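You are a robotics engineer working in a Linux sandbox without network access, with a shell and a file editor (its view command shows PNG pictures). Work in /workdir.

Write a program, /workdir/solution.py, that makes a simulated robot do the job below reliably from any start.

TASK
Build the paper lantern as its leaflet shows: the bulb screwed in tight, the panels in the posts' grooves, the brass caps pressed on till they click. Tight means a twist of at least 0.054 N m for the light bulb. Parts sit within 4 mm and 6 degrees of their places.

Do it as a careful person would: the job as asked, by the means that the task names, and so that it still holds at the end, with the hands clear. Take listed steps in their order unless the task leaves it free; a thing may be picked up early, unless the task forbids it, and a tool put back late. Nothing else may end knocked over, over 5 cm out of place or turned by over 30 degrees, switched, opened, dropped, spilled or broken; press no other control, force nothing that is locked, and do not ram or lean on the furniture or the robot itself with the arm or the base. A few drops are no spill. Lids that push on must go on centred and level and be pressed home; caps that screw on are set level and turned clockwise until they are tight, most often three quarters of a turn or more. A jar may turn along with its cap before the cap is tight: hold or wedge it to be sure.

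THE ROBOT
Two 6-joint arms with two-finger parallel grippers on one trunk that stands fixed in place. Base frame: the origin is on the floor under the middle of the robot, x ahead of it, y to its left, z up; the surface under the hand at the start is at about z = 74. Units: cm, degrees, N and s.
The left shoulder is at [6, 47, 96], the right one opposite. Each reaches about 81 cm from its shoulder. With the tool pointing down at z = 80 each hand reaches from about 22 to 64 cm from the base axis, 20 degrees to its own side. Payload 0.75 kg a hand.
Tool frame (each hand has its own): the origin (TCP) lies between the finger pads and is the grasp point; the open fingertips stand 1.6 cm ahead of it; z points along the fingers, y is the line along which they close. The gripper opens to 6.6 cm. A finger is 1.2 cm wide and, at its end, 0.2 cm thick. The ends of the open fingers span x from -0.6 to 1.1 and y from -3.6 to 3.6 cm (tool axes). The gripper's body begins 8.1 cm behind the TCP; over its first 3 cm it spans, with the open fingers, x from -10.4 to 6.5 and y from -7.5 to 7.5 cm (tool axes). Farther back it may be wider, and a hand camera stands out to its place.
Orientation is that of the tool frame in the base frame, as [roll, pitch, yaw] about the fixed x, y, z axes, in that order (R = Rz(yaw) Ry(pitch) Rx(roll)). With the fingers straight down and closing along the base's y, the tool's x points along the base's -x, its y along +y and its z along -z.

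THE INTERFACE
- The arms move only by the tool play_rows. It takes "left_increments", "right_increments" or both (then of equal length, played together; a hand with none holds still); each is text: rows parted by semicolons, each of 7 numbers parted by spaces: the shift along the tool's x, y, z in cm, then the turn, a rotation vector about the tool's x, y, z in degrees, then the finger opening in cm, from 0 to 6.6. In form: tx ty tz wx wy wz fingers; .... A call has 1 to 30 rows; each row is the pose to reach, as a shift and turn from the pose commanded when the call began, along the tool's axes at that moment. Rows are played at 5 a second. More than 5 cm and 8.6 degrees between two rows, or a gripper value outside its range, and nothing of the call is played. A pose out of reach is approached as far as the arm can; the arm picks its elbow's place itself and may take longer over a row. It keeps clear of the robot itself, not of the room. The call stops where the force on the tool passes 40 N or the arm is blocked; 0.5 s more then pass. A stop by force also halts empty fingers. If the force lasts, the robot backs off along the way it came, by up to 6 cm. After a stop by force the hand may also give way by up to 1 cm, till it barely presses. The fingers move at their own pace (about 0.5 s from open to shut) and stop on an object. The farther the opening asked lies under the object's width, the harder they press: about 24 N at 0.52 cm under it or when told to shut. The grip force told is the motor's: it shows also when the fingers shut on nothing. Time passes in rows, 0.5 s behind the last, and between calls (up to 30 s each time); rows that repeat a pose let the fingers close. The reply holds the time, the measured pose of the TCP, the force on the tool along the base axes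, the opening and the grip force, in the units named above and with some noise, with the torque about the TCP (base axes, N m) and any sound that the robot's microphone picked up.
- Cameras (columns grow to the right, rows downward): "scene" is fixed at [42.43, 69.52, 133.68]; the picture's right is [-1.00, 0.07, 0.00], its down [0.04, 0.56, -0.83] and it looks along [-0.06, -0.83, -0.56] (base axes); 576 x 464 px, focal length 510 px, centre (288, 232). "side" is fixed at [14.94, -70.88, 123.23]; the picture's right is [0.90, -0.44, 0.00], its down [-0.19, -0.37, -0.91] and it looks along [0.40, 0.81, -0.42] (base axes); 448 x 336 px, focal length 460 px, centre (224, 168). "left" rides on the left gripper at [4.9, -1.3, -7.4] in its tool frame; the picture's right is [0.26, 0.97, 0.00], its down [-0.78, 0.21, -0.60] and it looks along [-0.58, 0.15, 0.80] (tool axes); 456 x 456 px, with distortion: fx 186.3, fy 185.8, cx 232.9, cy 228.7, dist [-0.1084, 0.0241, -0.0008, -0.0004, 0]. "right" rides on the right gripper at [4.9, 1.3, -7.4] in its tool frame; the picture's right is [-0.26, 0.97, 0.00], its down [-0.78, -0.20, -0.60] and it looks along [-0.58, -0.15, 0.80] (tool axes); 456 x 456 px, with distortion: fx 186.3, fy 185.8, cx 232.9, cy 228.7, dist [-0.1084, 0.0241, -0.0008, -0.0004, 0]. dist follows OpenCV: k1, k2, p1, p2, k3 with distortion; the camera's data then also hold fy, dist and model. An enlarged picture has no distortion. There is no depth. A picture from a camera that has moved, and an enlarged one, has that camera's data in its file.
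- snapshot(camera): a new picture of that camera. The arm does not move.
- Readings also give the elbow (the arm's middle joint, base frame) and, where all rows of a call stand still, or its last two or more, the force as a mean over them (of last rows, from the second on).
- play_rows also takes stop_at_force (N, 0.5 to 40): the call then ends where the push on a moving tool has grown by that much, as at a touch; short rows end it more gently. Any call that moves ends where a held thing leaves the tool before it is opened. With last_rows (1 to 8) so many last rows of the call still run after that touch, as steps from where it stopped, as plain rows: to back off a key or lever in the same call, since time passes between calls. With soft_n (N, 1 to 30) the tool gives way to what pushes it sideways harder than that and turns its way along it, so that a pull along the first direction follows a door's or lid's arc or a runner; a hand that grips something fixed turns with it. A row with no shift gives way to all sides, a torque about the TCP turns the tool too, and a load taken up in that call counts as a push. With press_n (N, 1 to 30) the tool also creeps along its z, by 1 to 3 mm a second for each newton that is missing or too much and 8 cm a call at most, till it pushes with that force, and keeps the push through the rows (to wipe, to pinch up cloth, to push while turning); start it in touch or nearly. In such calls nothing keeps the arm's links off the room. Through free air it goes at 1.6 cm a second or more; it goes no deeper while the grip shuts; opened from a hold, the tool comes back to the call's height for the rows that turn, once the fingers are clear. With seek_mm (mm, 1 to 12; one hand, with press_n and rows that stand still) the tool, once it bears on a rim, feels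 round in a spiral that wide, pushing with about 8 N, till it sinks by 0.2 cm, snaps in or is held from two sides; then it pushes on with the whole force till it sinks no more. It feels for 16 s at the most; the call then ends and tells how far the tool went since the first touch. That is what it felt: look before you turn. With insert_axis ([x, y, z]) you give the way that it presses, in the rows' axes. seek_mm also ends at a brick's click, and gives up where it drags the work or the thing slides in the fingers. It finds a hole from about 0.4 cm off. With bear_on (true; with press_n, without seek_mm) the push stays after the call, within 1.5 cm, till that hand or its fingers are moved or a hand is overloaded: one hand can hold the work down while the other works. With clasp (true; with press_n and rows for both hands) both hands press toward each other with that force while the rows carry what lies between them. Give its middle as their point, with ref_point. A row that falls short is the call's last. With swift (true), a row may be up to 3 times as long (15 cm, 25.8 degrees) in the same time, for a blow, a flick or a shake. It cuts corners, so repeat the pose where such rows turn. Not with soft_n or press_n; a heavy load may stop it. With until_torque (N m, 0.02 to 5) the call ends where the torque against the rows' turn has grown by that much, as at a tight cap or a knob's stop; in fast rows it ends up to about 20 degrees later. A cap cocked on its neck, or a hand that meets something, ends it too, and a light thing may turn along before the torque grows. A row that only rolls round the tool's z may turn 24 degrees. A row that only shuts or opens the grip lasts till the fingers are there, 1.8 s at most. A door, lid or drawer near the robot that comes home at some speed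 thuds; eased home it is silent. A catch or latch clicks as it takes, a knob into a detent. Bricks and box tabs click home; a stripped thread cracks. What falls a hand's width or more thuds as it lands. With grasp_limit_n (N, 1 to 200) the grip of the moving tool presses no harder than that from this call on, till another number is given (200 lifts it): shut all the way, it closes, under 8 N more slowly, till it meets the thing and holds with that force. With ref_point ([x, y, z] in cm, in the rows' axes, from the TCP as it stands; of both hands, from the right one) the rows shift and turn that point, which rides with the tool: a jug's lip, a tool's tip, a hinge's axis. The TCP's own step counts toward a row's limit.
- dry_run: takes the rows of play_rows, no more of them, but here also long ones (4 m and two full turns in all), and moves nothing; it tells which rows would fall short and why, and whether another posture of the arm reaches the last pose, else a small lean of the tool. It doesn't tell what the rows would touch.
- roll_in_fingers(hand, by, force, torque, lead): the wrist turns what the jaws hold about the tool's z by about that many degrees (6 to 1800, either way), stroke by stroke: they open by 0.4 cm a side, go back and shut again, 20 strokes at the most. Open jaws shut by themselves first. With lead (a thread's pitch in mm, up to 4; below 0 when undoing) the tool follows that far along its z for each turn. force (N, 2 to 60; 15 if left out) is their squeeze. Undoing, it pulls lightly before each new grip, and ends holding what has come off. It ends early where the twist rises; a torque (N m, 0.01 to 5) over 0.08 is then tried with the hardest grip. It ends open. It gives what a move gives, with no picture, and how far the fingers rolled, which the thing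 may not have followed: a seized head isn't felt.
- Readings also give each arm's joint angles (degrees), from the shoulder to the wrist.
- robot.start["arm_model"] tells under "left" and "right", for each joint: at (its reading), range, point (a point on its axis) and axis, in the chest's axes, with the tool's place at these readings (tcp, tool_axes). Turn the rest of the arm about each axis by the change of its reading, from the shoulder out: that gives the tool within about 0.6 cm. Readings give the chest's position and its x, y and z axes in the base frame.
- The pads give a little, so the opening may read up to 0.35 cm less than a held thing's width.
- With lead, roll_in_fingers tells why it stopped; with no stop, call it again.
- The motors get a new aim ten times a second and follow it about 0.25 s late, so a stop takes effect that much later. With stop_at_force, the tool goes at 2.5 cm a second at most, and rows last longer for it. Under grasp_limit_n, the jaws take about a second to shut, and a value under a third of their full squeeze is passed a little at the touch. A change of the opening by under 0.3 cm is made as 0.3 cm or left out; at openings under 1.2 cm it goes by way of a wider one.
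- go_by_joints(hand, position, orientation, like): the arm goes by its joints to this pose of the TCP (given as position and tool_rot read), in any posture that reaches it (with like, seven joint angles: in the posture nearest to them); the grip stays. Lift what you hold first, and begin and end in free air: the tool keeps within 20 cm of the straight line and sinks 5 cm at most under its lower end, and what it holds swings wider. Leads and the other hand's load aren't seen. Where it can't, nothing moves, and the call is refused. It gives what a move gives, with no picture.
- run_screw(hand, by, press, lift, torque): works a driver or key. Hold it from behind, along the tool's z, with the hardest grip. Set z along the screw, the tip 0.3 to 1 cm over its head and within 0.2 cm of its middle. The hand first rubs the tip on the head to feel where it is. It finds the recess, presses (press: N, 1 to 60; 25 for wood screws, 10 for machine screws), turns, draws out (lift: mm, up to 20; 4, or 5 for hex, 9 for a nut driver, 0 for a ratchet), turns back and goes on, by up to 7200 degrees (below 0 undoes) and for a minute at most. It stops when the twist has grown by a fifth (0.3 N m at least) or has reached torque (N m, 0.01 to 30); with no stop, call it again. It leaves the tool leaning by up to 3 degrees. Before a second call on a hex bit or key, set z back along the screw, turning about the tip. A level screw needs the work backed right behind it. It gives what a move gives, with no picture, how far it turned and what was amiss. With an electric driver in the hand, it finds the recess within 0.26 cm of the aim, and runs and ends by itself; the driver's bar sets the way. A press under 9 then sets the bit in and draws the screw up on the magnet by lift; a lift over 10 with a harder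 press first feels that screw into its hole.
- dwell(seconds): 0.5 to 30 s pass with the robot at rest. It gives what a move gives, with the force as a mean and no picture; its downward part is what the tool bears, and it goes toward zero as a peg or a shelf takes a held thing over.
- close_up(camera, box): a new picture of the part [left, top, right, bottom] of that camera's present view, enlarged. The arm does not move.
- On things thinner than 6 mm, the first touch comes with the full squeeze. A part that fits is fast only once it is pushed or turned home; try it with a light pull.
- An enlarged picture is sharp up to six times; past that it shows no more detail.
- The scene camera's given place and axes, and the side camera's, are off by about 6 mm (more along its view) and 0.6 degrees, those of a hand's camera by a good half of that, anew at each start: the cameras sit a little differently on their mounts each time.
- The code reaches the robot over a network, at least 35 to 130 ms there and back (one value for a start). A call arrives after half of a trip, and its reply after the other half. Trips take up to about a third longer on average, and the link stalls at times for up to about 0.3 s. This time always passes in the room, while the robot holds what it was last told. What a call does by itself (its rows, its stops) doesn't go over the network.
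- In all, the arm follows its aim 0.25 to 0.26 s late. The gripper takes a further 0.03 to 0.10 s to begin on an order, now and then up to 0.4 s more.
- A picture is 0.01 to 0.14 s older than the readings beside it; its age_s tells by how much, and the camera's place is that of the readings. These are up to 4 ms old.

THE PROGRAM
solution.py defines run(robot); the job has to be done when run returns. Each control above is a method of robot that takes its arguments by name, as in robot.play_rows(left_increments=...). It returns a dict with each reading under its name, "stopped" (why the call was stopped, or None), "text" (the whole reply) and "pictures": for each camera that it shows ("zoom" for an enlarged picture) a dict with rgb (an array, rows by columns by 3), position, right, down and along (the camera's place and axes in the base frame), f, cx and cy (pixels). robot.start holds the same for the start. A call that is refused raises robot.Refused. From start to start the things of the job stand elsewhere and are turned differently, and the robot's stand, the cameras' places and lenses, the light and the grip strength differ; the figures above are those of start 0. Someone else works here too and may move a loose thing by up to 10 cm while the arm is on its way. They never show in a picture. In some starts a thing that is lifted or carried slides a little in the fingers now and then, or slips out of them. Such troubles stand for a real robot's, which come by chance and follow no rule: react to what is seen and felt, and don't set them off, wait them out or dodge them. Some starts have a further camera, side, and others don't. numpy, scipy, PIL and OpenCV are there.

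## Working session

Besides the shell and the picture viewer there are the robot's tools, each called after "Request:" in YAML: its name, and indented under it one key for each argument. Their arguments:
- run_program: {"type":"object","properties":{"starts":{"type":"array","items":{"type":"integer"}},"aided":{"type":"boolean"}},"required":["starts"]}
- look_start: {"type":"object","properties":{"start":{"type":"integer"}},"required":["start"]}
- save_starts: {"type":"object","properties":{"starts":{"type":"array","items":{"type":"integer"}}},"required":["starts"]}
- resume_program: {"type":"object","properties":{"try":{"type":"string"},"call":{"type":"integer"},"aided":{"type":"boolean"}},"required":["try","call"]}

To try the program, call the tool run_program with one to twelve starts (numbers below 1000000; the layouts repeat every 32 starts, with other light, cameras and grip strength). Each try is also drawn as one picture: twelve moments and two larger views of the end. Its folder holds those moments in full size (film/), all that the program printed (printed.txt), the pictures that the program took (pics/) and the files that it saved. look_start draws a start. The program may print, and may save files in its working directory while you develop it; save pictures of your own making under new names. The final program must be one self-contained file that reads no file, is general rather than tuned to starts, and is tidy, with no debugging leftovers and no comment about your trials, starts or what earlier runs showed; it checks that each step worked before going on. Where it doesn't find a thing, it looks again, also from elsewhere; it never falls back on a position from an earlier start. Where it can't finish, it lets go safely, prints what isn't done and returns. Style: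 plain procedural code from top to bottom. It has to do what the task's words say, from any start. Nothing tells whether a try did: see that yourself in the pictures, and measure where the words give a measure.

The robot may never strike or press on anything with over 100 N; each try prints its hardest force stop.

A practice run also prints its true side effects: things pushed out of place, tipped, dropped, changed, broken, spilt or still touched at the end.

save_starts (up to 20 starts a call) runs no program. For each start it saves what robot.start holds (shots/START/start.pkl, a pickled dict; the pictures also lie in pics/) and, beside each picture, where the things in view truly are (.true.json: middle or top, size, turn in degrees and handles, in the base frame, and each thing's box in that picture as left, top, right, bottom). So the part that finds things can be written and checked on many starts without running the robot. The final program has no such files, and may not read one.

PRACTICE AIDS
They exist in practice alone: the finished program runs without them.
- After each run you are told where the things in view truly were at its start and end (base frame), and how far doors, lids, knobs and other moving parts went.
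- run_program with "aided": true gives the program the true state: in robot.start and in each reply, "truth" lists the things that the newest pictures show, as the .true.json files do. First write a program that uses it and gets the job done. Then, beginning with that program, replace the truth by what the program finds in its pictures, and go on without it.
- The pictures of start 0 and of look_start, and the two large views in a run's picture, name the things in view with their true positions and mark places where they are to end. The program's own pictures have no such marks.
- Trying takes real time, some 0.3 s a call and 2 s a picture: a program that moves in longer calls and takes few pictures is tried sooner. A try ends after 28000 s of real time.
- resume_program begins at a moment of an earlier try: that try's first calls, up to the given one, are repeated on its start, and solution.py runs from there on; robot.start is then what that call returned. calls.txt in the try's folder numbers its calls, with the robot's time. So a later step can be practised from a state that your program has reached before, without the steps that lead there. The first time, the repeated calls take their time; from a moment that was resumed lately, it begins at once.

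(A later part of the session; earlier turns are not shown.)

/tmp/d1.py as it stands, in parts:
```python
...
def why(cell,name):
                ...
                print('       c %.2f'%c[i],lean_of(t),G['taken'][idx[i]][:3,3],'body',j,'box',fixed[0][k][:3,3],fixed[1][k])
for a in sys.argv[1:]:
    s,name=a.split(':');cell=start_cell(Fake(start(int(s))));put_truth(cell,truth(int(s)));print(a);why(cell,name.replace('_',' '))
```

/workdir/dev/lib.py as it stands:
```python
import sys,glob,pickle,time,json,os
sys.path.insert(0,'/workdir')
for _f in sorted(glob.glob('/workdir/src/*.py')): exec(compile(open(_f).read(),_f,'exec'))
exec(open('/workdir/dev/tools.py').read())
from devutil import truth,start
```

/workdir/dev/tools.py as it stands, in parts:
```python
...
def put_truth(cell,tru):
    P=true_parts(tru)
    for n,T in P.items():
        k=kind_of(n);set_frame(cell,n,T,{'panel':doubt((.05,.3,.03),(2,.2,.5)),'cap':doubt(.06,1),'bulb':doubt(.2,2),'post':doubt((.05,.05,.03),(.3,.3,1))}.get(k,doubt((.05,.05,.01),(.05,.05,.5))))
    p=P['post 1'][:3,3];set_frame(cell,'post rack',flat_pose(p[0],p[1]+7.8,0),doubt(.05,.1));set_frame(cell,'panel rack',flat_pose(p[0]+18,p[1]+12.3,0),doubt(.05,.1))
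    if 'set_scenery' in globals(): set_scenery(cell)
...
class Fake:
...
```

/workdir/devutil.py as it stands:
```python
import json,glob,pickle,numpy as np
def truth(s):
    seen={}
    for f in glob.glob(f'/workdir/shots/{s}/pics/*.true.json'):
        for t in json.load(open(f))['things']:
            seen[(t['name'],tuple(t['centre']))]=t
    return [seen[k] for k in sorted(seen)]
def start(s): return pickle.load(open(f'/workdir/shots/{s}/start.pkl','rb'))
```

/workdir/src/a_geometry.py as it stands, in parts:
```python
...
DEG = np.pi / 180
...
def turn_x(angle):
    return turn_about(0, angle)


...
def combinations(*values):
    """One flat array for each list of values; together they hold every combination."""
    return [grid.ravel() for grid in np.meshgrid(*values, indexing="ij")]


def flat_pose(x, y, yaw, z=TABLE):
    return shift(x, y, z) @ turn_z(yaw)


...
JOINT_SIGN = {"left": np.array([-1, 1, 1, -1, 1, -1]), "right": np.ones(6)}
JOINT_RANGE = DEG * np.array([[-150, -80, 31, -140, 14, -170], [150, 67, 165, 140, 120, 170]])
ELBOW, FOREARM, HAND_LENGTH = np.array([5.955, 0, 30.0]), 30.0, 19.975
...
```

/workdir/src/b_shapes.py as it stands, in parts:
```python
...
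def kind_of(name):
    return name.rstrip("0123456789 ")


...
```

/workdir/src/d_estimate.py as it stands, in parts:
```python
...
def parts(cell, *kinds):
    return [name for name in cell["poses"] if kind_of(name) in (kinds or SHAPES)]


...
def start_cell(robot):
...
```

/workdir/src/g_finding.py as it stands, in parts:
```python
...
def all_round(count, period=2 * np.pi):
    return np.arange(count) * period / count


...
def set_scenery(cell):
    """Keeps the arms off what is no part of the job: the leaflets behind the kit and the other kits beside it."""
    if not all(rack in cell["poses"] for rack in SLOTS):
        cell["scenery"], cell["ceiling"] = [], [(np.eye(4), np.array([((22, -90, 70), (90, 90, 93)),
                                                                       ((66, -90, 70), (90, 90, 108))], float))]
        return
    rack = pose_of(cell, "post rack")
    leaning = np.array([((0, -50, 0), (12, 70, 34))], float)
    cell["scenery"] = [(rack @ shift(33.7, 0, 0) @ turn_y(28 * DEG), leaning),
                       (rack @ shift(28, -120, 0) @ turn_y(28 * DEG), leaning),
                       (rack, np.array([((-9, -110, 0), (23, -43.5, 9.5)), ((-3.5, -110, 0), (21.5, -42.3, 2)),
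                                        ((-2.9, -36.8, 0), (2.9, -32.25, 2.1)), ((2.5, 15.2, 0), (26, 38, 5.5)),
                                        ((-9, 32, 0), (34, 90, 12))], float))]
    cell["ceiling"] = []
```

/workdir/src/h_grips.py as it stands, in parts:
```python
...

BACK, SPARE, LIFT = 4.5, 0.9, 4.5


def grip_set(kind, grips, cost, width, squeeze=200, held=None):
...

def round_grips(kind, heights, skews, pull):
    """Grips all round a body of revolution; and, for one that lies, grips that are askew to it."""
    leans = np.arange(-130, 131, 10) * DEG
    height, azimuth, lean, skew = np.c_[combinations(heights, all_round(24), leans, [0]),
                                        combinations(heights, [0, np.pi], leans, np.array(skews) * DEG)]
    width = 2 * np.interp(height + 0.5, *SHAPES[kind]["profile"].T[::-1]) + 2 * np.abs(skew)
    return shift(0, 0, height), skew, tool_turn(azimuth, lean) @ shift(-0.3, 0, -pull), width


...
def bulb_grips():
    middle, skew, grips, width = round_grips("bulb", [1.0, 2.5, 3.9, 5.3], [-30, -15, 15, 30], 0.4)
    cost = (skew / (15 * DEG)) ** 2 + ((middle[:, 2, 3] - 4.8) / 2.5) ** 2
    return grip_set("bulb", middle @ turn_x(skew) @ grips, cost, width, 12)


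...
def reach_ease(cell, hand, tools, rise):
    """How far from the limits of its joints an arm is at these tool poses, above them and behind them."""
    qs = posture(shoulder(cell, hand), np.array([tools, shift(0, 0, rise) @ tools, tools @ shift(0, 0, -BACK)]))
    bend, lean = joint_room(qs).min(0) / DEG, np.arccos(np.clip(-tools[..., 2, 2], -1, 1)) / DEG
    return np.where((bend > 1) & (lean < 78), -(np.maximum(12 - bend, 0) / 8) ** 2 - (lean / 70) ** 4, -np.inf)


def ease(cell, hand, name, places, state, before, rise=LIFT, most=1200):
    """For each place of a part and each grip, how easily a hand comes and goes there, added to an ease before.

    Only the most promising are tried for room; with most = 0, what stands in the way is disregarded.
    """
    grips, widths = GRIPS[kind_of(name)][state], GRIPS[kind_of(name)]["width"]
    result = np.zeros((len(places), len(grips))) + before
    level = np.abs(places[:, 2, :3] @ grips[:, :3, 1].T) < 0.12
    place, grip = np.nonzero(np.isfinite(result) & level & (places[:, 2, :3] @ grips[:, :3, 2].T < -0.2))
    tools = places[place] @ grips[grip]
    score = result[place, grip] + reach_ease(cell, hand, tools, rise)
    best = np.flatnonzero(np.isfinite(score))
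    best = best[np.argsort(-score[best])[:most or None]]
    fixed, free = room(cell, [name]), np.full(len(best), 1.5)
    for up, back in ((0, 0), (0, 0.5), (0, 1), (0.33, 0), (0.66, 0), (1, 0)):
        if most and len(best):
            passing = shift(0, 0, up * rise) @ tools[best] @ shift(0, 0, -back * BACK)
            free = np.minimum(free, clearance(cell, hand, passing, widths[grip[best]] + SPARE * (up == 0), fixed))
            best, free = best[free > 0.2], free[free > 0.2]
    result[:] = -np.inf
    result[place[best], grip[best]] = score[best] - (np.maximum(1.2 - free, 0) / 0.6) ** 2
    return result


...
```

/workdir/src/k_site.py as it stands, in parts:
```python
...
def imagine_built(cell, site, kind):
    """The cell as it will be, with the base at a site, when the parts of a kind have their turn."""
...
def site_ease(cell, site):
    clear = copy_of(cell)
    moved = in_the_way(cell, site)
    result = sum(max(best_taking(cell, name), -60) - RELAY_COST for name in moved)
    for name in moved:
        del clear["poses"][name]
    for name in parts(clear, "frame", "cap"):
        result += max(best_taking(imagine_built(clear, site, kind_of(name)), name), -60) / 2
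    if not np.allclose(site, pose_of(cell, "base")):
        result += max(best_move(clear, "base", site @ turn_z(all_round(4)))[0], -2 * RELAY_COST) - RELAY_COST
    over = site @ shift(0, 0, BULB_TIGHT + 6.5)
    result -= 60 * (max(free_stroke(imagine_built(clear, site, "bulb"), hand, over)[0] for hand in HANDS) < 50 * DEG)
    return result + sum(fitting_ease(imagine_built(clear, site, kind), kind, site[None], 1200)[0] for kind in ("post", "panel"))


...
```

View /tmp/m.png

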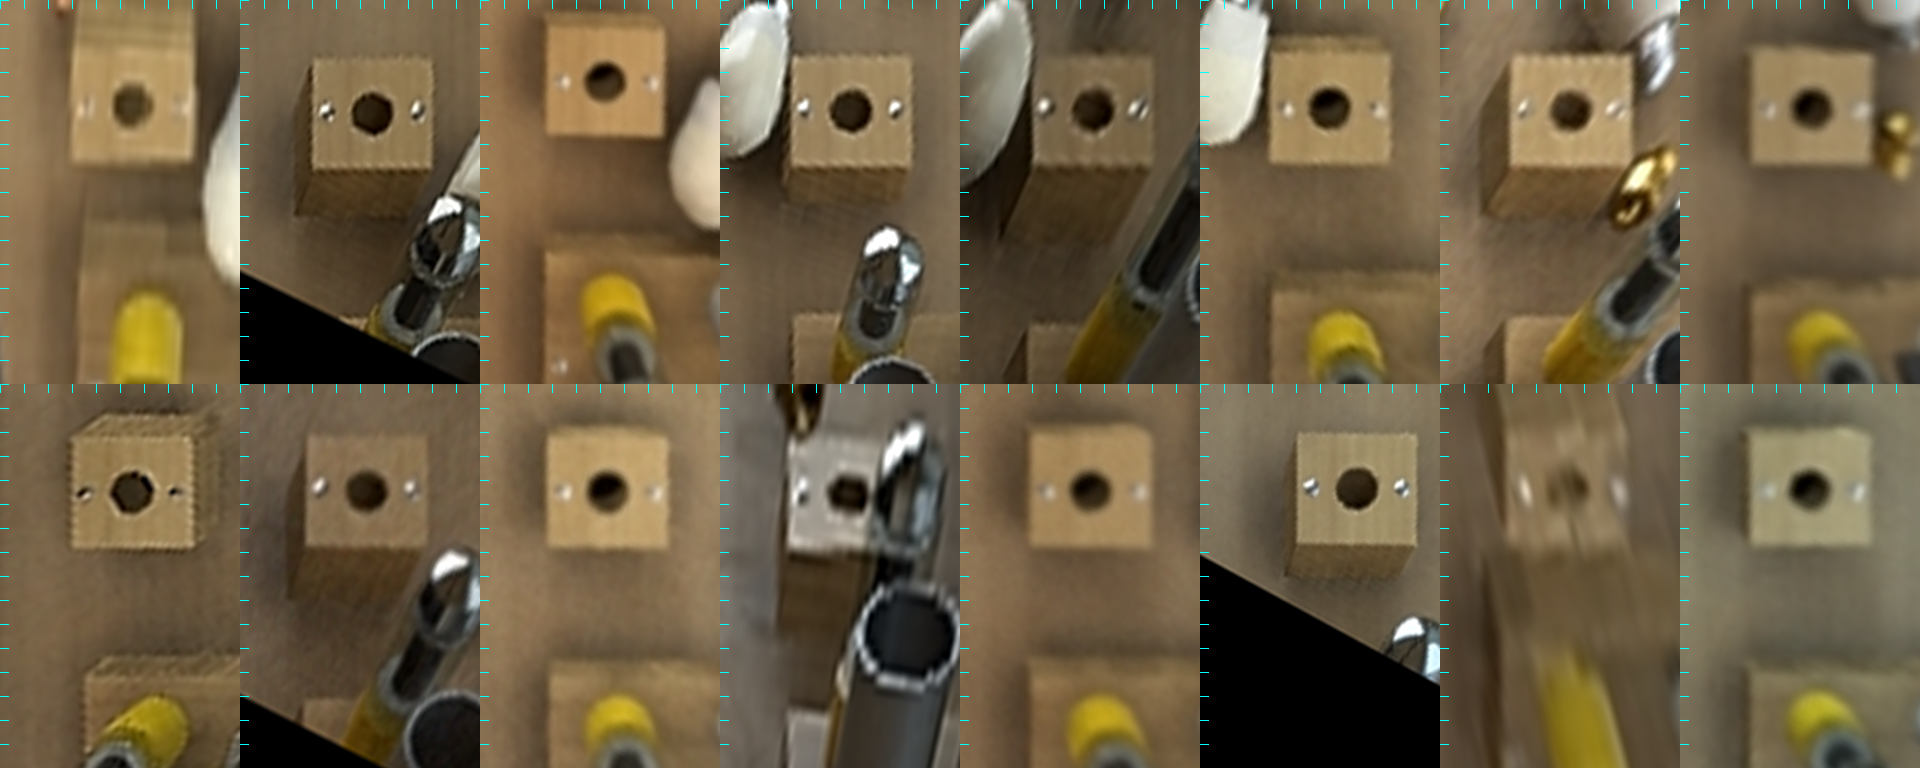

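```bash
cd /workdir && python3 - <<'EOF'
import re
def sub(f,a,b):
    t=open(f).read();assert t.count(a)==1,(f,a,t.count(a));open(f,'w').write(t.replace(a,b))
sub('src/a_geometry.py','[[-150, -80, 31, -140, 14, -170], [150, 67, 165, 140, 120, 170]]','[[-150, -80, 23, -150, 11, -172], [150, 70.5, 168, 150, 124, 172]]')
sub('src/g_finding.py','''(rack, np.array([((-9, -110, 0), (23, -43.5, 9.5)), ((-3.5, -110, 0), (21.5, -42.3, 2)),
                                        ((-2.9, -36.8, 0), (2.9, -32.25, 2.1)), ((2.5, 15.2, 0), (26, 38, 5.5)),
                                        ((-9, 32, 0), (34, 90, 12))], float))]''','''(rack, np.array([((-1, -110, 0), (20, -43.2, 8.6)), ((-2, -110, 0), (20.7, -42.7, 1.7)),
                                        ((-9, -110, 0), (-1, -53, 5)), ((-1.8, -36.6, 0), (2.7, -32.5, 2)),
                                        ((2.5, 15.2, 0), (26, 38, 5.5)), ((-9, 32, 0), (34, 90, 12))], float))]''')
sub('src/h_grips.py','''def round_grips(kind, heights, skews, pull):
    """Grips all round a body of revolution; and, for one that lies, grips that are askew to it."""
    leans = np.arange(-130, 131, 10) * DEG
    height, azimuth, lean, skew = np.c_[combinations(heights, all_round(24), leans, [0]),
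                                        combinations(heights, [0, np.pi], leans, np.array(skews) * DEG)]
''','''def round_grips(kind, heights, skews, pull):
    """Grips all round a body of revolution; and, for one that lies, grips that are askew to it."""
    leans = np.arange(-130, 131, 10) * DEG
    sideways = all_round(24)[np.abs(np.sin(all_round(24))) < SLANT[kind]]
    height, azimuth, lean, skew = np.c_[combinations(heights, all_round(24), leans, [0]),
                                        combinations(heights, sideways, leans, np.array(skews) * DEG)]
''')
sub('src/h_grips.py','BACK, SPARE, LIFT = 4.5, 0.9, 4.5\n','BACK, SPARE, LIFT = 4.5, 0.9, 4.5\nSLANT = {"bulb": 0.55, "cap": 0.12}\n')
sub('src/h_grips.py','middle @ turn_x(skew) @ grips, cost, width, 12)','middle @ turn_x(skew) @ grips, cost, width, 12)')
sub('src/h_grips.py','(np.maximum(12 - bend, 0) / 8) ** 2','(np.maximum(15 - bend, 0) / 8) ** 2')
sub('src/h_grips.py','''    level = np.abs(places[:, 2, :3] @ grips[:, :3, 1].T) < 0.12
    place, grip = np.nonzero(np.isfinite(result) & level & (places[:, 2, :3] @ grips[:, :3, 2].T < -0.2))
    tools = places[place] @ grips[grip]
    score = result[place, grip] + reach_ease(cell, hand, tools, rise)
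''','''    slant, down = np.abs(places[:, 2, :3] @ grips[:, :3, 1].T), places[:, 2, :3] @ grips[:, :3, 2].T < -0.2
    place, grip = np.nonzero(np.isfinite(result) & (slant < SLANT.get(kind_of(name), 0.12)) & down)
    tools = places[place] @ grips[grip]
    score = result[place, grip] + reach_ease(cell, hand, tools, rise) - (slant[place, grip] / 0.25) ** 2
''')
sub('src/h_grips.py','best[free > 0.2], free[free > 0.2]','best[free > 0.1], free[free > 0.1]')
EOF
cat > sub.py <<'EOF'
def sub(f,a,b):
    f=f if '/' in f else __import__('glob').glob('/workdir/src/%s*.py'%f)[0]
    t=open(f).read();assert t.count(a)==1,(f,a[:80],t.count(a));open(f,'w').write(t.replace(a,b))
def setfn(f,name,new):
    """replaces a top-level function"""
    import re
    f=f if '/' in f else __import__('glob').glob('/workdir/src/%s*.py'%f)[0]
    t=open(f).read();m=re.search(r'^def %s\(.*?(?=\n\n\n|\Z)'%name,t,re.S|re.M);assert m,name
    open(f,'w').write(t[:m.start()]+new.strip('\n')+('\n' if m.end()==len(t) else '')+t[m.end():])
EOF
OMP_NUM_THREADS=1 python3 /tmp/d1.py 4:bulb 5:bulb 6:bulb 11:bulb 13:bulb 2:cap_3 5:cap_4 1:panel_3 1:panel_4
```

```text
4:bulb
   bulb left level 518 reach at 39 reach all 39 free 0 best -inf (151, 80)
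       c -0.94 (31, -61) [-0.5   0.01  2.52] body 5 box [47.7   3.8  75.39] [7.   7.   1.39]
       c -1.87 (31, -61) [-0.5   0.01  3.92] body 3 box [55.3 20.  81.1] [4.9  0.25 6.7 ]
       c -2.80 (31, -61) [-0.5   0.01  5.32] body 3 box [55.3 20.  81.1] [4.9  0.25 6.7 ]
   bulb right level 518 reach at 0 reach all 0 free 0 best -inf (151, 80)
5:bulb
   bulb left level 518 reach at 0 reach all 0 free 0 best -inf (151, 75)
   bulb right level 518 reach at 36 reach all 36 free 5 best -6.0 (42, 44)
6:bulb
   bulb left level 518 reach at 9 reach all 9 free 19 best -7.4 (-36, -54)
   bulb right level 518 reach at 452 reach all 431 free 112 best -3.7 (15, -86)
11:bulb
   bulb left level 518 reach at 19 reach all 10 free 0 best -inf (151, 86)
       c -0.99 (39, -76) [-0.49  0.03  5.41] body 4 box [ 35.95 -19.05  75.  ] [2.25 2.05 1.  ]
       c -0.99 (-39, -76) [-0.03  0.13  5.78] body 5 box [ 35.95 -19.05  75.  ] [2.25 2.05 1.  ]
       c -0.99 (51, -60) [-0.46  0.1   4.07] body 4 box [ 35.95 -19.05  75.  ] [2.25 2.05 1.  ]
   bulb right level 518 reach at 499 reach all 482 free 46 best -3.5 (-9, -94)
13:bulb
   bulb left level 518 reach at 0 reach all 0 free 0 best -inf (151, 30)
   bulb right level 518 reach at 287 reach all 274 free 143 best -1.5 (1, 30)
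2:cap_3
   cap 3 left level 264 reach at 0 reach all 0 free 0 best -inf (140, 67)
   cap 3 right level 264 reach at 222 reach all 216 free 28 best -3.5 (0, 112)
5:cap_4
   cap 4 left level 264 reach at 6 reach all 2 free 0 best -inf (140, 142)
       c 0.26 (50, -23) [-0.84  0.14  1.82] body 4 box [70.  0. 67.] [ 50.   120.     6.99]
       c -4.44 (-50, -23) [-0.38  0.24  2.19] body 3 box [47.5   8.6  75.39] [7.   7.   1.39]
   cap 4 right level 264 reach at 0 reach all 0 free 0 best -inf (140, 142)
1:panel_3
   panel 3 left level 302 reach at 62 reach all 56 free 56 best -1.8 (50, -90)
   panel 3 right level 302 reach at 62 reach all 56 free 56 best -1.8 (50, 90)
1:panel_4
   panel 4 left level 302 reach at 7 reach all 7 free 7 best -5.0 (60, -90)
   panel 4 right level 302 reach at 7 reach all 7 free 7 best -5.0 (60, 90)
```

```bash
cd /workdir && python3 - <<'EOF'
from sub import *
sub('k_','for name in parts(clear, "frame", "cap"):','for name in parts(clear, "bulb", "frame", "cap"):')
EOF
cat > mockall <<'EOF'
#!/bin/bash
# mockall a b c ... : runs the mock on two cores
cd /workdir; printf '%s\n' "$@" | V=1 OMP_NUM_THREADS=1 xargs -P2 -n1 python3 dev/mock.py 2>&1 | sed -E 's/(!! Trouble: [^.]*\. )\1+/\1x /g' | sort -n
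EOF
chmod +x mockall; ./mockall 1 2 4 5 6 8 9 11 12 13 14 | cut -c1-1300
```

```text
  def lean_of(T): return round(np.arccos(-T[2,2])/DEG*(1 if T[2,0]<=0 else -1)),round(heading(T[:3,2])/DEG)
/workdir/dev/mock.py:4: RuntimeWarning: invalid value encountered in arccos
1 t58 len3266 SITE (48.5,-15.0|15) -36.1 t30 R:base(0,-177)>[48,-15](0,25) R:bulb(-11,-109)>[29,-21](-11,-60) R:bulb(39,120)>(-40,75) stroke 180 R:post 3(30,0)>(30,105) R:post 2(30,0)>(30,105) R:post 1(30,-90)>(30,-75) R:post 4(30,0)>(30,105) R:panel 1(-20,90)>(-20,15) R:panel 2(-30,90)>(-30,15) L:panel 3(60,-90)>(60,-75) R:panel 4(-60,90)>(-60,105) R:frame(10,-112)>(10,15) R:cap 4(40,127)>(-50,75) R:cap 4(10,30)>(10,30) R:cap 2(40,155)>(-50,105) R:cap 2(0,-75)>(0,-83) R:cap 1(40,72)>(-50,-15) R:cap 1(-20,15)>(-20,15) L:cap 3(-20,-90)>(70,-30) R:cap 3(0,15)>(0,26) !! The lantern is built.
2 t60 len3992 SITE (45.5,6.5|0) -17.0 t19 L:base(15,-37)>[46,6](15,-90) R:bulb(29,-69)>(-50,90) stroke 100 L:post 2(30,180)>(30,-90) R:post 1(40,90)>(40,90) L:post 4(30,-90)>(30,0) L:post 3(30,180)>(30,-90) L:panel 2(-10,90)>(-10,-90) L:panel 3(-10,-90)>(-10,0) L:panel 4(-40,-90)>(-40,-90) L:panel 1(-40,-90)>(-40,0) R:frame(10,83)>[53,-14](10,-30) R:frame(50,-30)>(50,90) R:cap 2(-30,-156)>(60,0) L:cap 2(10,-60)>(10,-60) R:cap 1(10,-155)>[56,-20](10,-30) R:cap 1(40,-30)>(-50,30) L:cap 1(0,0)>(0,45) R:cap 3(0,22)>[30,-11](0,52) R:cap 3(30,-90)>(-60,90) R:cap 3(30,60)>(30,60) R:cap 4(50,51)>[32,-11](50,-180) L:cap 4(30,-75)>(-60,-90) L:cap 4(10,-45)>(10,-45) !! The lantern is built.
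4 t31 len292 SITE (45.5,6.5|0) -19.6 t14 L:base(15,-12)>[46,6](15,-90) !! Trouble: bulb is out of reach. x !! Stopped: a step has failed again and again. !! Not done: bulb,post,panel,frame,cap.
5 t75 len3660 SITE (35.0,1.0|0) -20.9 t14 R:cap 2(0,-131)>[32,-12](0,43) L:base(0,39)>[35,1](0,-67) R:bulb(42,44)>[52,-1](42,89) L:bulb(-29,-60)>(50,0) stroke 180 L:post 2(30,180)>(30,-90) L:post 4(30,-90)>(30,0) L:post 1(30,0)>(30,-90) L:post 3(30,90)>(30,-90) L:panel 2(0,90)>(0,-163) L:panel 3(-10,90)>(-10,-90) L:panel 4(-20,-90)>(-20,-90) L:panel 1(-40,-90)>(-40,0) R:frame(10,3)>(10,90) L:cap 1(-20,-174)>(70,-30) L:cap 1(0,90)>(0,96) L:cap 3(20,-14)>(-70,-135) L:cap 3(0,0)>(0,-32) R:cap 2(20,30)>(-70,30) R:cap 2(0,90)>(0,77) L:cap 4(50,-23)>(-40,-105) R:cap 4(0,180)>(0,-142) !! The lantern is built.
6 t51 len3803 SITE (45.5,6.5|0) -16.0 t16 L:base(15,-29)>[46,6](15,-90) R:bulb(-24,-144)>(60,90) stroke 100 L:post 2(30,180)>(30,-90) R:post 1(40,90)>(40,90) L:post 4(30,-90)>(30,0) L:post 3(30,180)>(30,-90) L:panel 2(-10,90)>(-10,0) L:panel 3(-10,-90)>(-10,-90) L:panel 4(-40,-90)>(-40,-90) L:panel 1(-40,-90)>(-40,0) R:frame(40,90)>(40,90) R:cap 1(30,99)>(-60,30) L:cap 1(0,0)>(0,45) R:cap 4(-40,12)>(50,-15) L:cap 4(10,-60)>(10,-60) R:cap 2(-10,75)>[36,-11](-10,150) L:cap 2(40,-30)>(-50,-75) L:cap 2(10,-45)>(10,-45) R:cap 3(-10,-126)>[47,-13](-10,180) R:cap 3(40,0)>(-50,75) R:cap 3(30,60)>(30,60) !! The lantern is built.
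8 t44 len1624 SITE (53.0,-19.5|0) -47.7 t31 R:base(0,-118)>[53,-20](0,51) R:bulb(-19,-156)>(60,60) stroke 180 R:post 3(30,0)>(30,90) R:post 2(30,0)>(30,90) R:post 1(30,0)>(30,0) R:post 4(30,0)>(30,90) R:panel 1(20,90)>(20,90) R:panel 2(30,90)>(30,0) R:panel 3(50,90)>(50,0) !! Trouble: panel 4 is out of reach. x !! Stopped: a step has failed again and again. !! Not done: panel,frame,cap.
9 t75 len3507 SITE (35.0,-25.5|0) -30.8 t26 R:bulb(-11,59)>[62,-40](-11,-90) R:base(15,-20)>[35,-26](15,105) R:bulb(-9,90)>(70,105) stroke 180 R:post 1(30,90)>(30,0) R:post 3(30,0)>(30,0) R:post 2(30,0)>(30,-90) R:post 4(30,0)>(30,90) R:panel 1(-20,90)>(-20,0) R:panel 2(30,90)>(30,90) R:panel 3(-50,90)>(-50,0) R:panel 4(60,90)>(60,90) R:frame(10,-96)>(10,0) R:cap 4(-20,71)>(70,120) R:cap 4(0,180)>(0,180) L:cap 1(40,-33)>(-50,-90) R:cap 1(0,180)>(0,158) R:cap 2(-10,-69)>[55,-30](-10,60) R:cap 2(20,-105)>(-70,-60) R:cap 2(0,90)>(0,-175) R:cap 3(-10,20)>[51,-26](-10,180) R:cap 3(0,45)>[54,-22](0,-37) R:cap 3(20,-75)>(-70,90) R:cap 3(0,0)>(0,31) !! The lantern is built.
11 t61 len4005 SITE (45.5,6.5|0) -19.2 t19 R:cap 2(-40,87)>[30,-1](50,90) L:base(15,-48)>[46,6](15,15) R:bulb(-17,-38)>(70,90) stroke 100 L:post 2(30,180)>(30,-90) R:post 1(40,90)>(40,90) L:post 4(30,-90)>(30,0) L:post 3(30,180)>(30,-90) L:panel 2(-10,90)>(-10,-90) L:panel 3(-10,-90)>(-10,0) L:panel 4(-40,-90)>(-40,-90) L:panel 1(-40,-90)>(-40,0) R:frame(20,76)>[56,-14](20,0) R:frame(50,0)>(50,90) L:cap 2(10,-45)>(10,-45) L:cap 2(0,0)>(0,45) R:cap 1(40,24)>(-50,90) R:cap 1(30,60)>(30,60) R:cap 3(20,155)>(-70,30) L:cap 3(10,-60)>(10,-60) R:cap 4(0,-77)>[36,-11](0,-144) L:cap 4(40,-30)>(-50,-75) L:cap 4(10,-45)>(10,-45) !! The lantern is built.
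12 t66 len2797 SITE (40.5,-4.5|0) -31.3 t19 R:cap 4(-40,114)>[42,-20](50,-30) R:cap 2(0,171)>[39,-19](0,118) R:base(30,45)>[40,-4](30,75) R:bulb(-32,-101)>(50,90) stroke 180 L:post 4(30,180)>(30,-90) L:post 3(30,-90)>(30,0) R:post 1(20,90)>(20,90) R:post 2(30,0)>(30,90) L:panel 3(-30,-90)>(-30,-90) L:panel 2(-30,-90)>(-30,0) L:panel 4(-50,-90)>(-50,-90) R:panel 1(50,90)>(50,0) R:frame(10,82)>(10,0) R:cap 4(-10,135)>(-10,135) R:cap 4(0,-90)>(0,-139) L:cap 3(30,-143)>(-60,15) L:cap 3(0,180) !! Stopped: cannot convert float NaN to integer.>[35,1](0,-154) !! Not done: cap.
13 t49 len3595 SITE (45.5,6.5|0) -20.1 t16 R:cap 3(-30,24)>[31,-13](-30,-120) R:base(30,74)>[46,6](30,75) R:bulb(24,-116)>(-60,90) stroke 100 L:post 2(30,180)>(30,-90) R:post 1(40,90)>(40,90) L:post 4(30,-90)>(30,0) L:post 3(30,180)>(30,-90) L:panel 2(-10,90)>(-10,0) L:panel 3(-10,-90)>(-10,-90) L:panel 4(-40,-90)>(-40,-90) L:panel 1(-40,-90)>(-40,0) R:frame(50,9)>(50,90) L:cap 2(20,-59)>(-70,-120) L:cap 2(10,-45)>(10,-45) L:cap 1(20,-135)>(-70,-30) L:cap 1(0,-90)>(0,-55) R:cap 3(-40,75)>(50,30) L:cap 3(10,-60)>(10,-60) R:cap 4(-40,63)>[42,-9](-40,150) R:cap 4(50,-15)>(-40,75) R:cap 4(30,60)>(30,60) !! The lantern is built.
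14 t78 len3129 SITE (42.0,1.5|0) -48.0 t21 R:base(15,58)>[42,2](15,60) R:bulb(39,-67)>(-40,90) stroke 180 R:post 1(30,90)>(30,90) R:post 2(30,0)>(30,90) L:post 4(30,-90)>(30,0) L:post 3(10,180)>(10,-90) L:panel 3(-10,-90)>(-10,0) L:panel 2(-10,90)>(-10,-90) L:panel 1(-40,-90)>(-40,-90) L:panel 4(-50,-90)>(-50,0) R:frame(20,7)>(20,90) L:cap 1(-20,-176)>(70,-120) L:cap 1(10,-45)>(10,-45) R:cap 3(20,12)>(-70,30) R:cap 3(0,90)>(0,69) R:cap 2(-40,115)>[53,-20](-40,-30) R:cap 2(20,135)>(-70,120) R:cap 2(20,60)>(20,60) !! Trouble: cap 4 is out of reach. x !! Stopped: a step has failed again and again. !! Not done: cap.
```

```bash
cd /workdir && sed -i 's/def lean_of(T): return round(np.arccos(-T\[2,2\])/def lean_of(T): return round(np.arccos(min(1,-T[2,2]))/' dev/mock.py && sed -i 's/round(np.arccos(-T\[2,2\])/round(np.arccos(min(1,-T[2,2]))/' dev/harness.py && cat > /tmp/d3.py <<'EOF'
src=open('/tmp/d1.py').read().split('for a in sys.argv')[0].replace('<.12)','<SLANT.get(kind_of(name),.12))').replace('[:3]:','[:5]:')
exec(src)
cell=start_cell(Fake(start(4)));put_truth(cell,truth(4));cell['poses']['base']=flat_pose(30,-9,0);why(cell,'bulb')
cell=start_cell(Fake(start(14)));put_truth(cell,truth(14));why(cell,'cap 4');why(imagine_built(cell,flat_pose(42,1.5,0),'cap'),'cap 4');why(imagine_built(cell,flat_pose(30,-9,0),'cap'),'cap 4')
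EOF
OMP_NUM_THREADS=1 python3 /tmp/d3.py
```

```text
   bulb left level 2384 reach at 267 reach all 267 free 2 best -9.6 (-30, -11)
   bulb right level 2384 reach at 0 reach all 0 free 0 best -inf (151, 80)
   cap 4 left level 264 reach at 8 reach all 6 free 0 best -inf (140, 99)
       c -3.34 (50, -51) [-0.84  0.27  1.76] body 2 box [50.3 15.  81.1] [4.9  0.25 6.7 ]
       c -4.27 (-40, -51) [-0.53  0.42  2.03] body 3 box [50.3 15.  81.1] [4.9  0.25 6.7 ]
       c -4.64 (-50, -51) [-0.38  0.46  2.1 ] body 3 box [50.3 15.  81.1] [4.9  0.25 6.7 ]
       c -4.91 (60, -66) [-0.73  0.17  1.95] body 3 box [54.7 15.  81.1] [4.9  0.25 6.7 ]
       c -5.35 (60, -51) [-0.73  0.34  1.88] body 2 box [50.3 15.  81.1] [4.9  0.25 6.7 ]
   cap 4 right level 264 reach at 3 reach all 3 free 0 best -inf (140, 99)
       c -4.04 (60, 24) [-0.73  0.65  1.13] body 3 box [48.   -2.2  75.39] [7.   7.   1.39]
       c -4.58 (-50, 24) [-0.38  0.89  1.06] body 3 box [48.   -2.2  75.39] [7.   7.   1.39]
       c -6.85 (-60, 24) [-0.22  0.94  1.05] body 3 box [48.   -2.2  75.39] [7.   7.   1.39]
   cap 4 left level 264 reach at 8 reach all 6 free 0 best -inf (140, 99)
       c -0.44 (50, -51) [-0.84  0.27  1.76] body 3 box [47.44  1.5  83.5 ] [4.9  0.25 6.7 ]
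       c -1.26 (60, -51) [-0.73  0.34  1.88] body 3 box [70.  0. 67.] [ 50.   120.     6.99]
       c -1.61 (60, -66) [-0.73  0.17  1.95] body 3 box [48.5  15.   75.45] [7.2  4.   1.05]
       c -1.71 (-40, -51) [-0.53  0.42  2.03] body 3 box [48.5  15.   75.45] [7.2  4.   1.05]
       c -4.31 (-50, -51) [-0.38  0.46  2.1 ] body 3 box [48.5  15.   75.45] [7.2  4.   1.05]
   cap 4 right level 264 reach at 3 reach all 3 free 0 best -inf (140, 99)
       c -3.49 (60, 24) [-0.73  0.65  1.13] body 3 box [47.44 -3.94 82.54] [0.8  0.8  7.74]
       c -4.09 (-50, 24) [-0.38  0.89  1.06] body 3 box [42.    1.5  75.39] [7.   7.   1.39]
       c -4.33 (-60, 24) [-0.22  0.94  1.05] body 3 box [70.  0. 67.] [ 50.   120.     6.99]
   cap 4 left level 264 reach at 8 reach all 6 free 1 best -7.1 (50, -51)
   cap 4 right level 264 reach at 3 reach all 3 free 0 best -inf (140, 99)
       c -1.80 (-50, 24) [-0.38  0.89  1.06] body 3 box [70.  0. 67.] [ 50.   120.     6.99]
       c -3.64 (60, 24) [-0.73  0.65  1.13] body 1 box [35.41 -9.   90.78] [1.29 6.7  0.5 ]
       c -4.33 (-60, 24) [-0.22  0.94  1.05] body 3 box [70.  0. 67.] [ 50.   120.     6.99]
```

```bash
cd /workdir && cat src/*.py | grep -n 'rack' | cut -c1-150; cat dev/t_detect.py
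```

```text
281:          "post rack": make_shape([], [block(2.05, 10.6, 0, 2.2)]),
282:          "panel rack": make_shape([], [block(8.1, 5.5, 0, 0.4), block(7.2, 4.0, 0.4, 2.5)])}
1173:SLOTS = {"post rack": [shift(0, y, 0) for y in (-7.8, -2.6, 2.6, 7.8)],
1174:         "panel rack": [flat_pose(x, 0, np.pi / 2, 0.4) for x in (-6, -2, 2, 6)]}
1204:    if kind == "post rack":
1208:    if kind == "panel rack":
1269:    """Enters a part where a camera shows it, a rack with what stands in it. Gives the names to be measured."""
1285:    """How a part may stand in its slot of a rack."""
1379:    if not all(rack in cell["poses"] for rack in SLOTS):
1383:    rack = pose_of(cell, "post rack")
1385:    cell["scenery"] = [(rack @ shift(33.7, 0, 0) @ turn_y(28 * DEG), leaning),
1386:                       (rack @ shift(28, -120, 0) @ turn_y(28 * DEG), leaning),
1387:                       (rack, np.array([((-1, -110, 0), (20, -43.2, 8.6)), ((-2, -110, 0), (20.7, -42.7, 1.7)),
1673:    return apply(pose_of(cell, "post rack"), grid_points(np.arange(-5, 27, step), np.arange(-39, 9, step), [0]))
2075:    rack = pose_of(cell, "post rack")
2078:    on_table = apply(inverse(rack) @ sites, np.c_[7 * CORNERS, np.zeros(4)])[..., 0].min(1) > TABLE_EDGE
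exec(open('/workdir/dev/lib.py').read())
t0=time.time()
for s in range(16):
    st=start(s);ref=start_cell(Fake(st));put_truth(ref,truth(s));line=''
    for cam in ('scene','side'):
        cell=start_cell(Fake(st));v=cell['lenses'][cam+' camera'];line+=' | '
        for kind in('base','post rack','panel rack','frame','bulb','cap'):
            poses,scores,spots=colour_guesses(cell,v,kind,BENCH[free_places(cell,BENCH,.5)]);left=scores>.3;o=[]
            C=np.array([corners_of(ref,n).mean(0)[:2] for n in parts(ref,kind)])
            while left.any() and len(o)<(6 if kind=='cap' else 2):
                b=np.argmax(left);d=np.linalg.norm(C-spots[b,:2],axis=1).min();o.append('%s%d'%('+' if d<3 else '-',scores[b]*10));left&=np.linalg.norm(spots-spots[b],axis=1)>(1.9 if kind=='cap' else 5)
            line+='%-*s'%(13 if kind=='cap' else 7,''.join(o))
            if kind!='cap':
                for n in parts(ref,kind):
                    if o and o[0][0]=='+': set_frame(cell,n,pose_of(ref,n),doubt(1,1));set_scenery(cell)
    print('%2d'%s,line)
print(time.time()-t0)
```

```bash
cd /workdir && ./lg 019 see | grep 'post' | grep see | head -30; ls runs/ runs/010*/views | head -70 | tr '\n' ' '
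```

```text
[195 401s]    see 195 left post 3 q0.75 n352 s3  [0.07 0.12 0.03] [-0.3 -0.   0.1]
[202 414s]    see 202 scene post 3 q0.68 n284 s1  [ 0.13 -0.1   0.14] [ 0.3 -0.7  0.2]
[203 414s]    see 203 left post 3 q0.72 n237 s18  [-0.17 -0.04  0.03] [-0.1  1.   0.4]
[209 423s]    see 209 scene post 3 q0.67 n232 s1  [ 0.1  -0.46  0.05] [-2.5 -0.5  0.2]
[210 423s]    see 210 left post 3 q0.85 n196 s0  [-0.09 -0.01  0.02] [-0.1  0.4 -0.2]
[213 426s]    see 213 left post 3 q0.87 n289 s2  [-0.02  0.    0.14] [ 0.3 -0.   0.2]
[214 426s]    see 214 scene post 3 q0.69 n391 s9  [ 0.    0.03 -0.05] [-0.3  0.   0.2]
[217 436s]    see 217 right post 1 q0.59 n194 s1  [-0.04 -0.01  0.1 ] [-0.   0.1 -0.1]
[224 451s]    see 224 scene post 1 q0.84 n258 s1  [-0.02 -0.49  0.01] [-1.6 -0.  -0.4]
[225 451s]    see 225 right post 1 q0.73 n126 s6  [0.01 0.32 0.2 ] [-0.1  0.   0.5]
[226 451s]    see 226 side post 1 q0.81 n57 s3  [ 0.01 -0.   -0.06] [ 0.4  0.  -0.1]
[232 463s]    see 232 scene post 1 q0.83 n275 s1  [ 0.06  0.31 -0.13] [ 2.  -0.1 -0.1]
[233 463s]    see 233 right post 1 q0.74 n129 s2  [ 0.02 -0.12 -0.06] [ 0.1 -0.1  0.4]
[240 473s]    see 240 right post 1 q0.77 n94 s0  [-0.05 -0.11  0.  ] [-0.3  0.2 -0.3]
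[241 473s]    see 241 scene post 1 q0.81 n216 s3  [ 0.05  0.2  -0.04] [ 1.3 -0.1 -0. ]
[242 473s]    see 242 side post 1 q0.70 n53 s0  [ 0.01  0.   -0.  ] [ 0.  -0.   0.2]
[245 478s]    see 245 right post 1 q0.64 n239 s2  [-0.   -0.01  0.13] [-0.5  0.1 -0.1]
[246 478s]    see 246 scene post 1 q0.84 n246 s1  [ 0.01  0.   -0.01] [ 0.  -0.1  0.2]
[248 482s]    see 248 left post 4 q0.68 n302 s6  [-0.01 -0.02  0.16] [-0.  -0.2  0.7]
[255 495s]    see 255 left post 4 q0.90 n134 s1  [0.07 0.18 0.07] [ 0.7 -0.3  1.7]
[256 495s]    see 256 scene post 4 q0.78 n231 s6  [ 0.03 -0.12 -0.06] [-0.3 -0.3 -0.9]
[257 495s]    see 257 side post 4 q0.62 n61 s1  [-0.01  0.04 -0.04] [0.1 0.  0. ]
[263 503s]    see 263 left post 4 q0.86 n123 s1  [0.1  0.33 0.05] [ 1.5 -0.4  1.1]
[264 503s]    see 264 side post 4 q0.81 n91 s0  [-0.    0.03  0.  ] [ 0.1  0.  -0.2]
[267 508s]    see 267 left post 4 q0.81 n212 s2  [0.03 0.   0.03] [-0.1 -0.   0.9]
[271 524s]    see 271 left post 2 q0.79 n213 s4  [0.06 0.1  0.13] [ 0. -0.  0.]
[278 538s]    see 278 left post 2 q0.93 n110 s0  [-0.04 -0.06  0.06] [-0.2 -0.1  0.1]
[279 538s]    see 279 side post 2 q0.65 n125 s1  [ 0.    0.   -0.01] [-0.1  0.3  0.2]
[285 546s]    see 285 left post 2 q0.89 n116 s4  [ 0.37 -0.09 -0.05] [-0.4 -3.8 -0.2]
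[291 554s]    see 291 left post 2 q0.94 n98 s1  [0.02 0.11 0.07] [ 0.6  0.6 -0.3]
runs/: 002_start5 003_start0 004_start0 005_start0 006_start0 007_start0 007_start1 007_start3 008_start5 009_start0 010_start0 011_start0 012_start0 013_start0 013_start1 013_start3 014_start0 015_start0 016_start0 017_start0 018_start0 019_start0 020_start0 021_start0 022_start0  runs/010_start0/views: 0005.jpg 0005.pkl 0006.jpg 0006.pkl 0008.jpg 0008.pkl 0010.jpg 0010.pkl 0012.jpg 0012.pkl 0014.jpg 0014.pkl 0017.jpg 0017.pkl 0019.jpg 0019.pkl 0021.jpg 0021.pkl 0023.jpg 0023.pkl 0026.jpg 0026.pkl 0028.jpg 0028.pkl 0031.jpg 0031.pkl 0033.jpg 0033.pkl 0035.jpg 0035.pkl 0037.jpg 0037.pkl 0040.jpg 0040.pkl 0043.jpg 0043.pkl 0046.jpg 0046.pkl 0048.jpg 0048.pkl 0050.jpg 0050.pkl 
```

```bash
cd /workdir && ./vw 019 3 560 195r 202r 217r 248r 271r 224r
```

```text
(no output)
```

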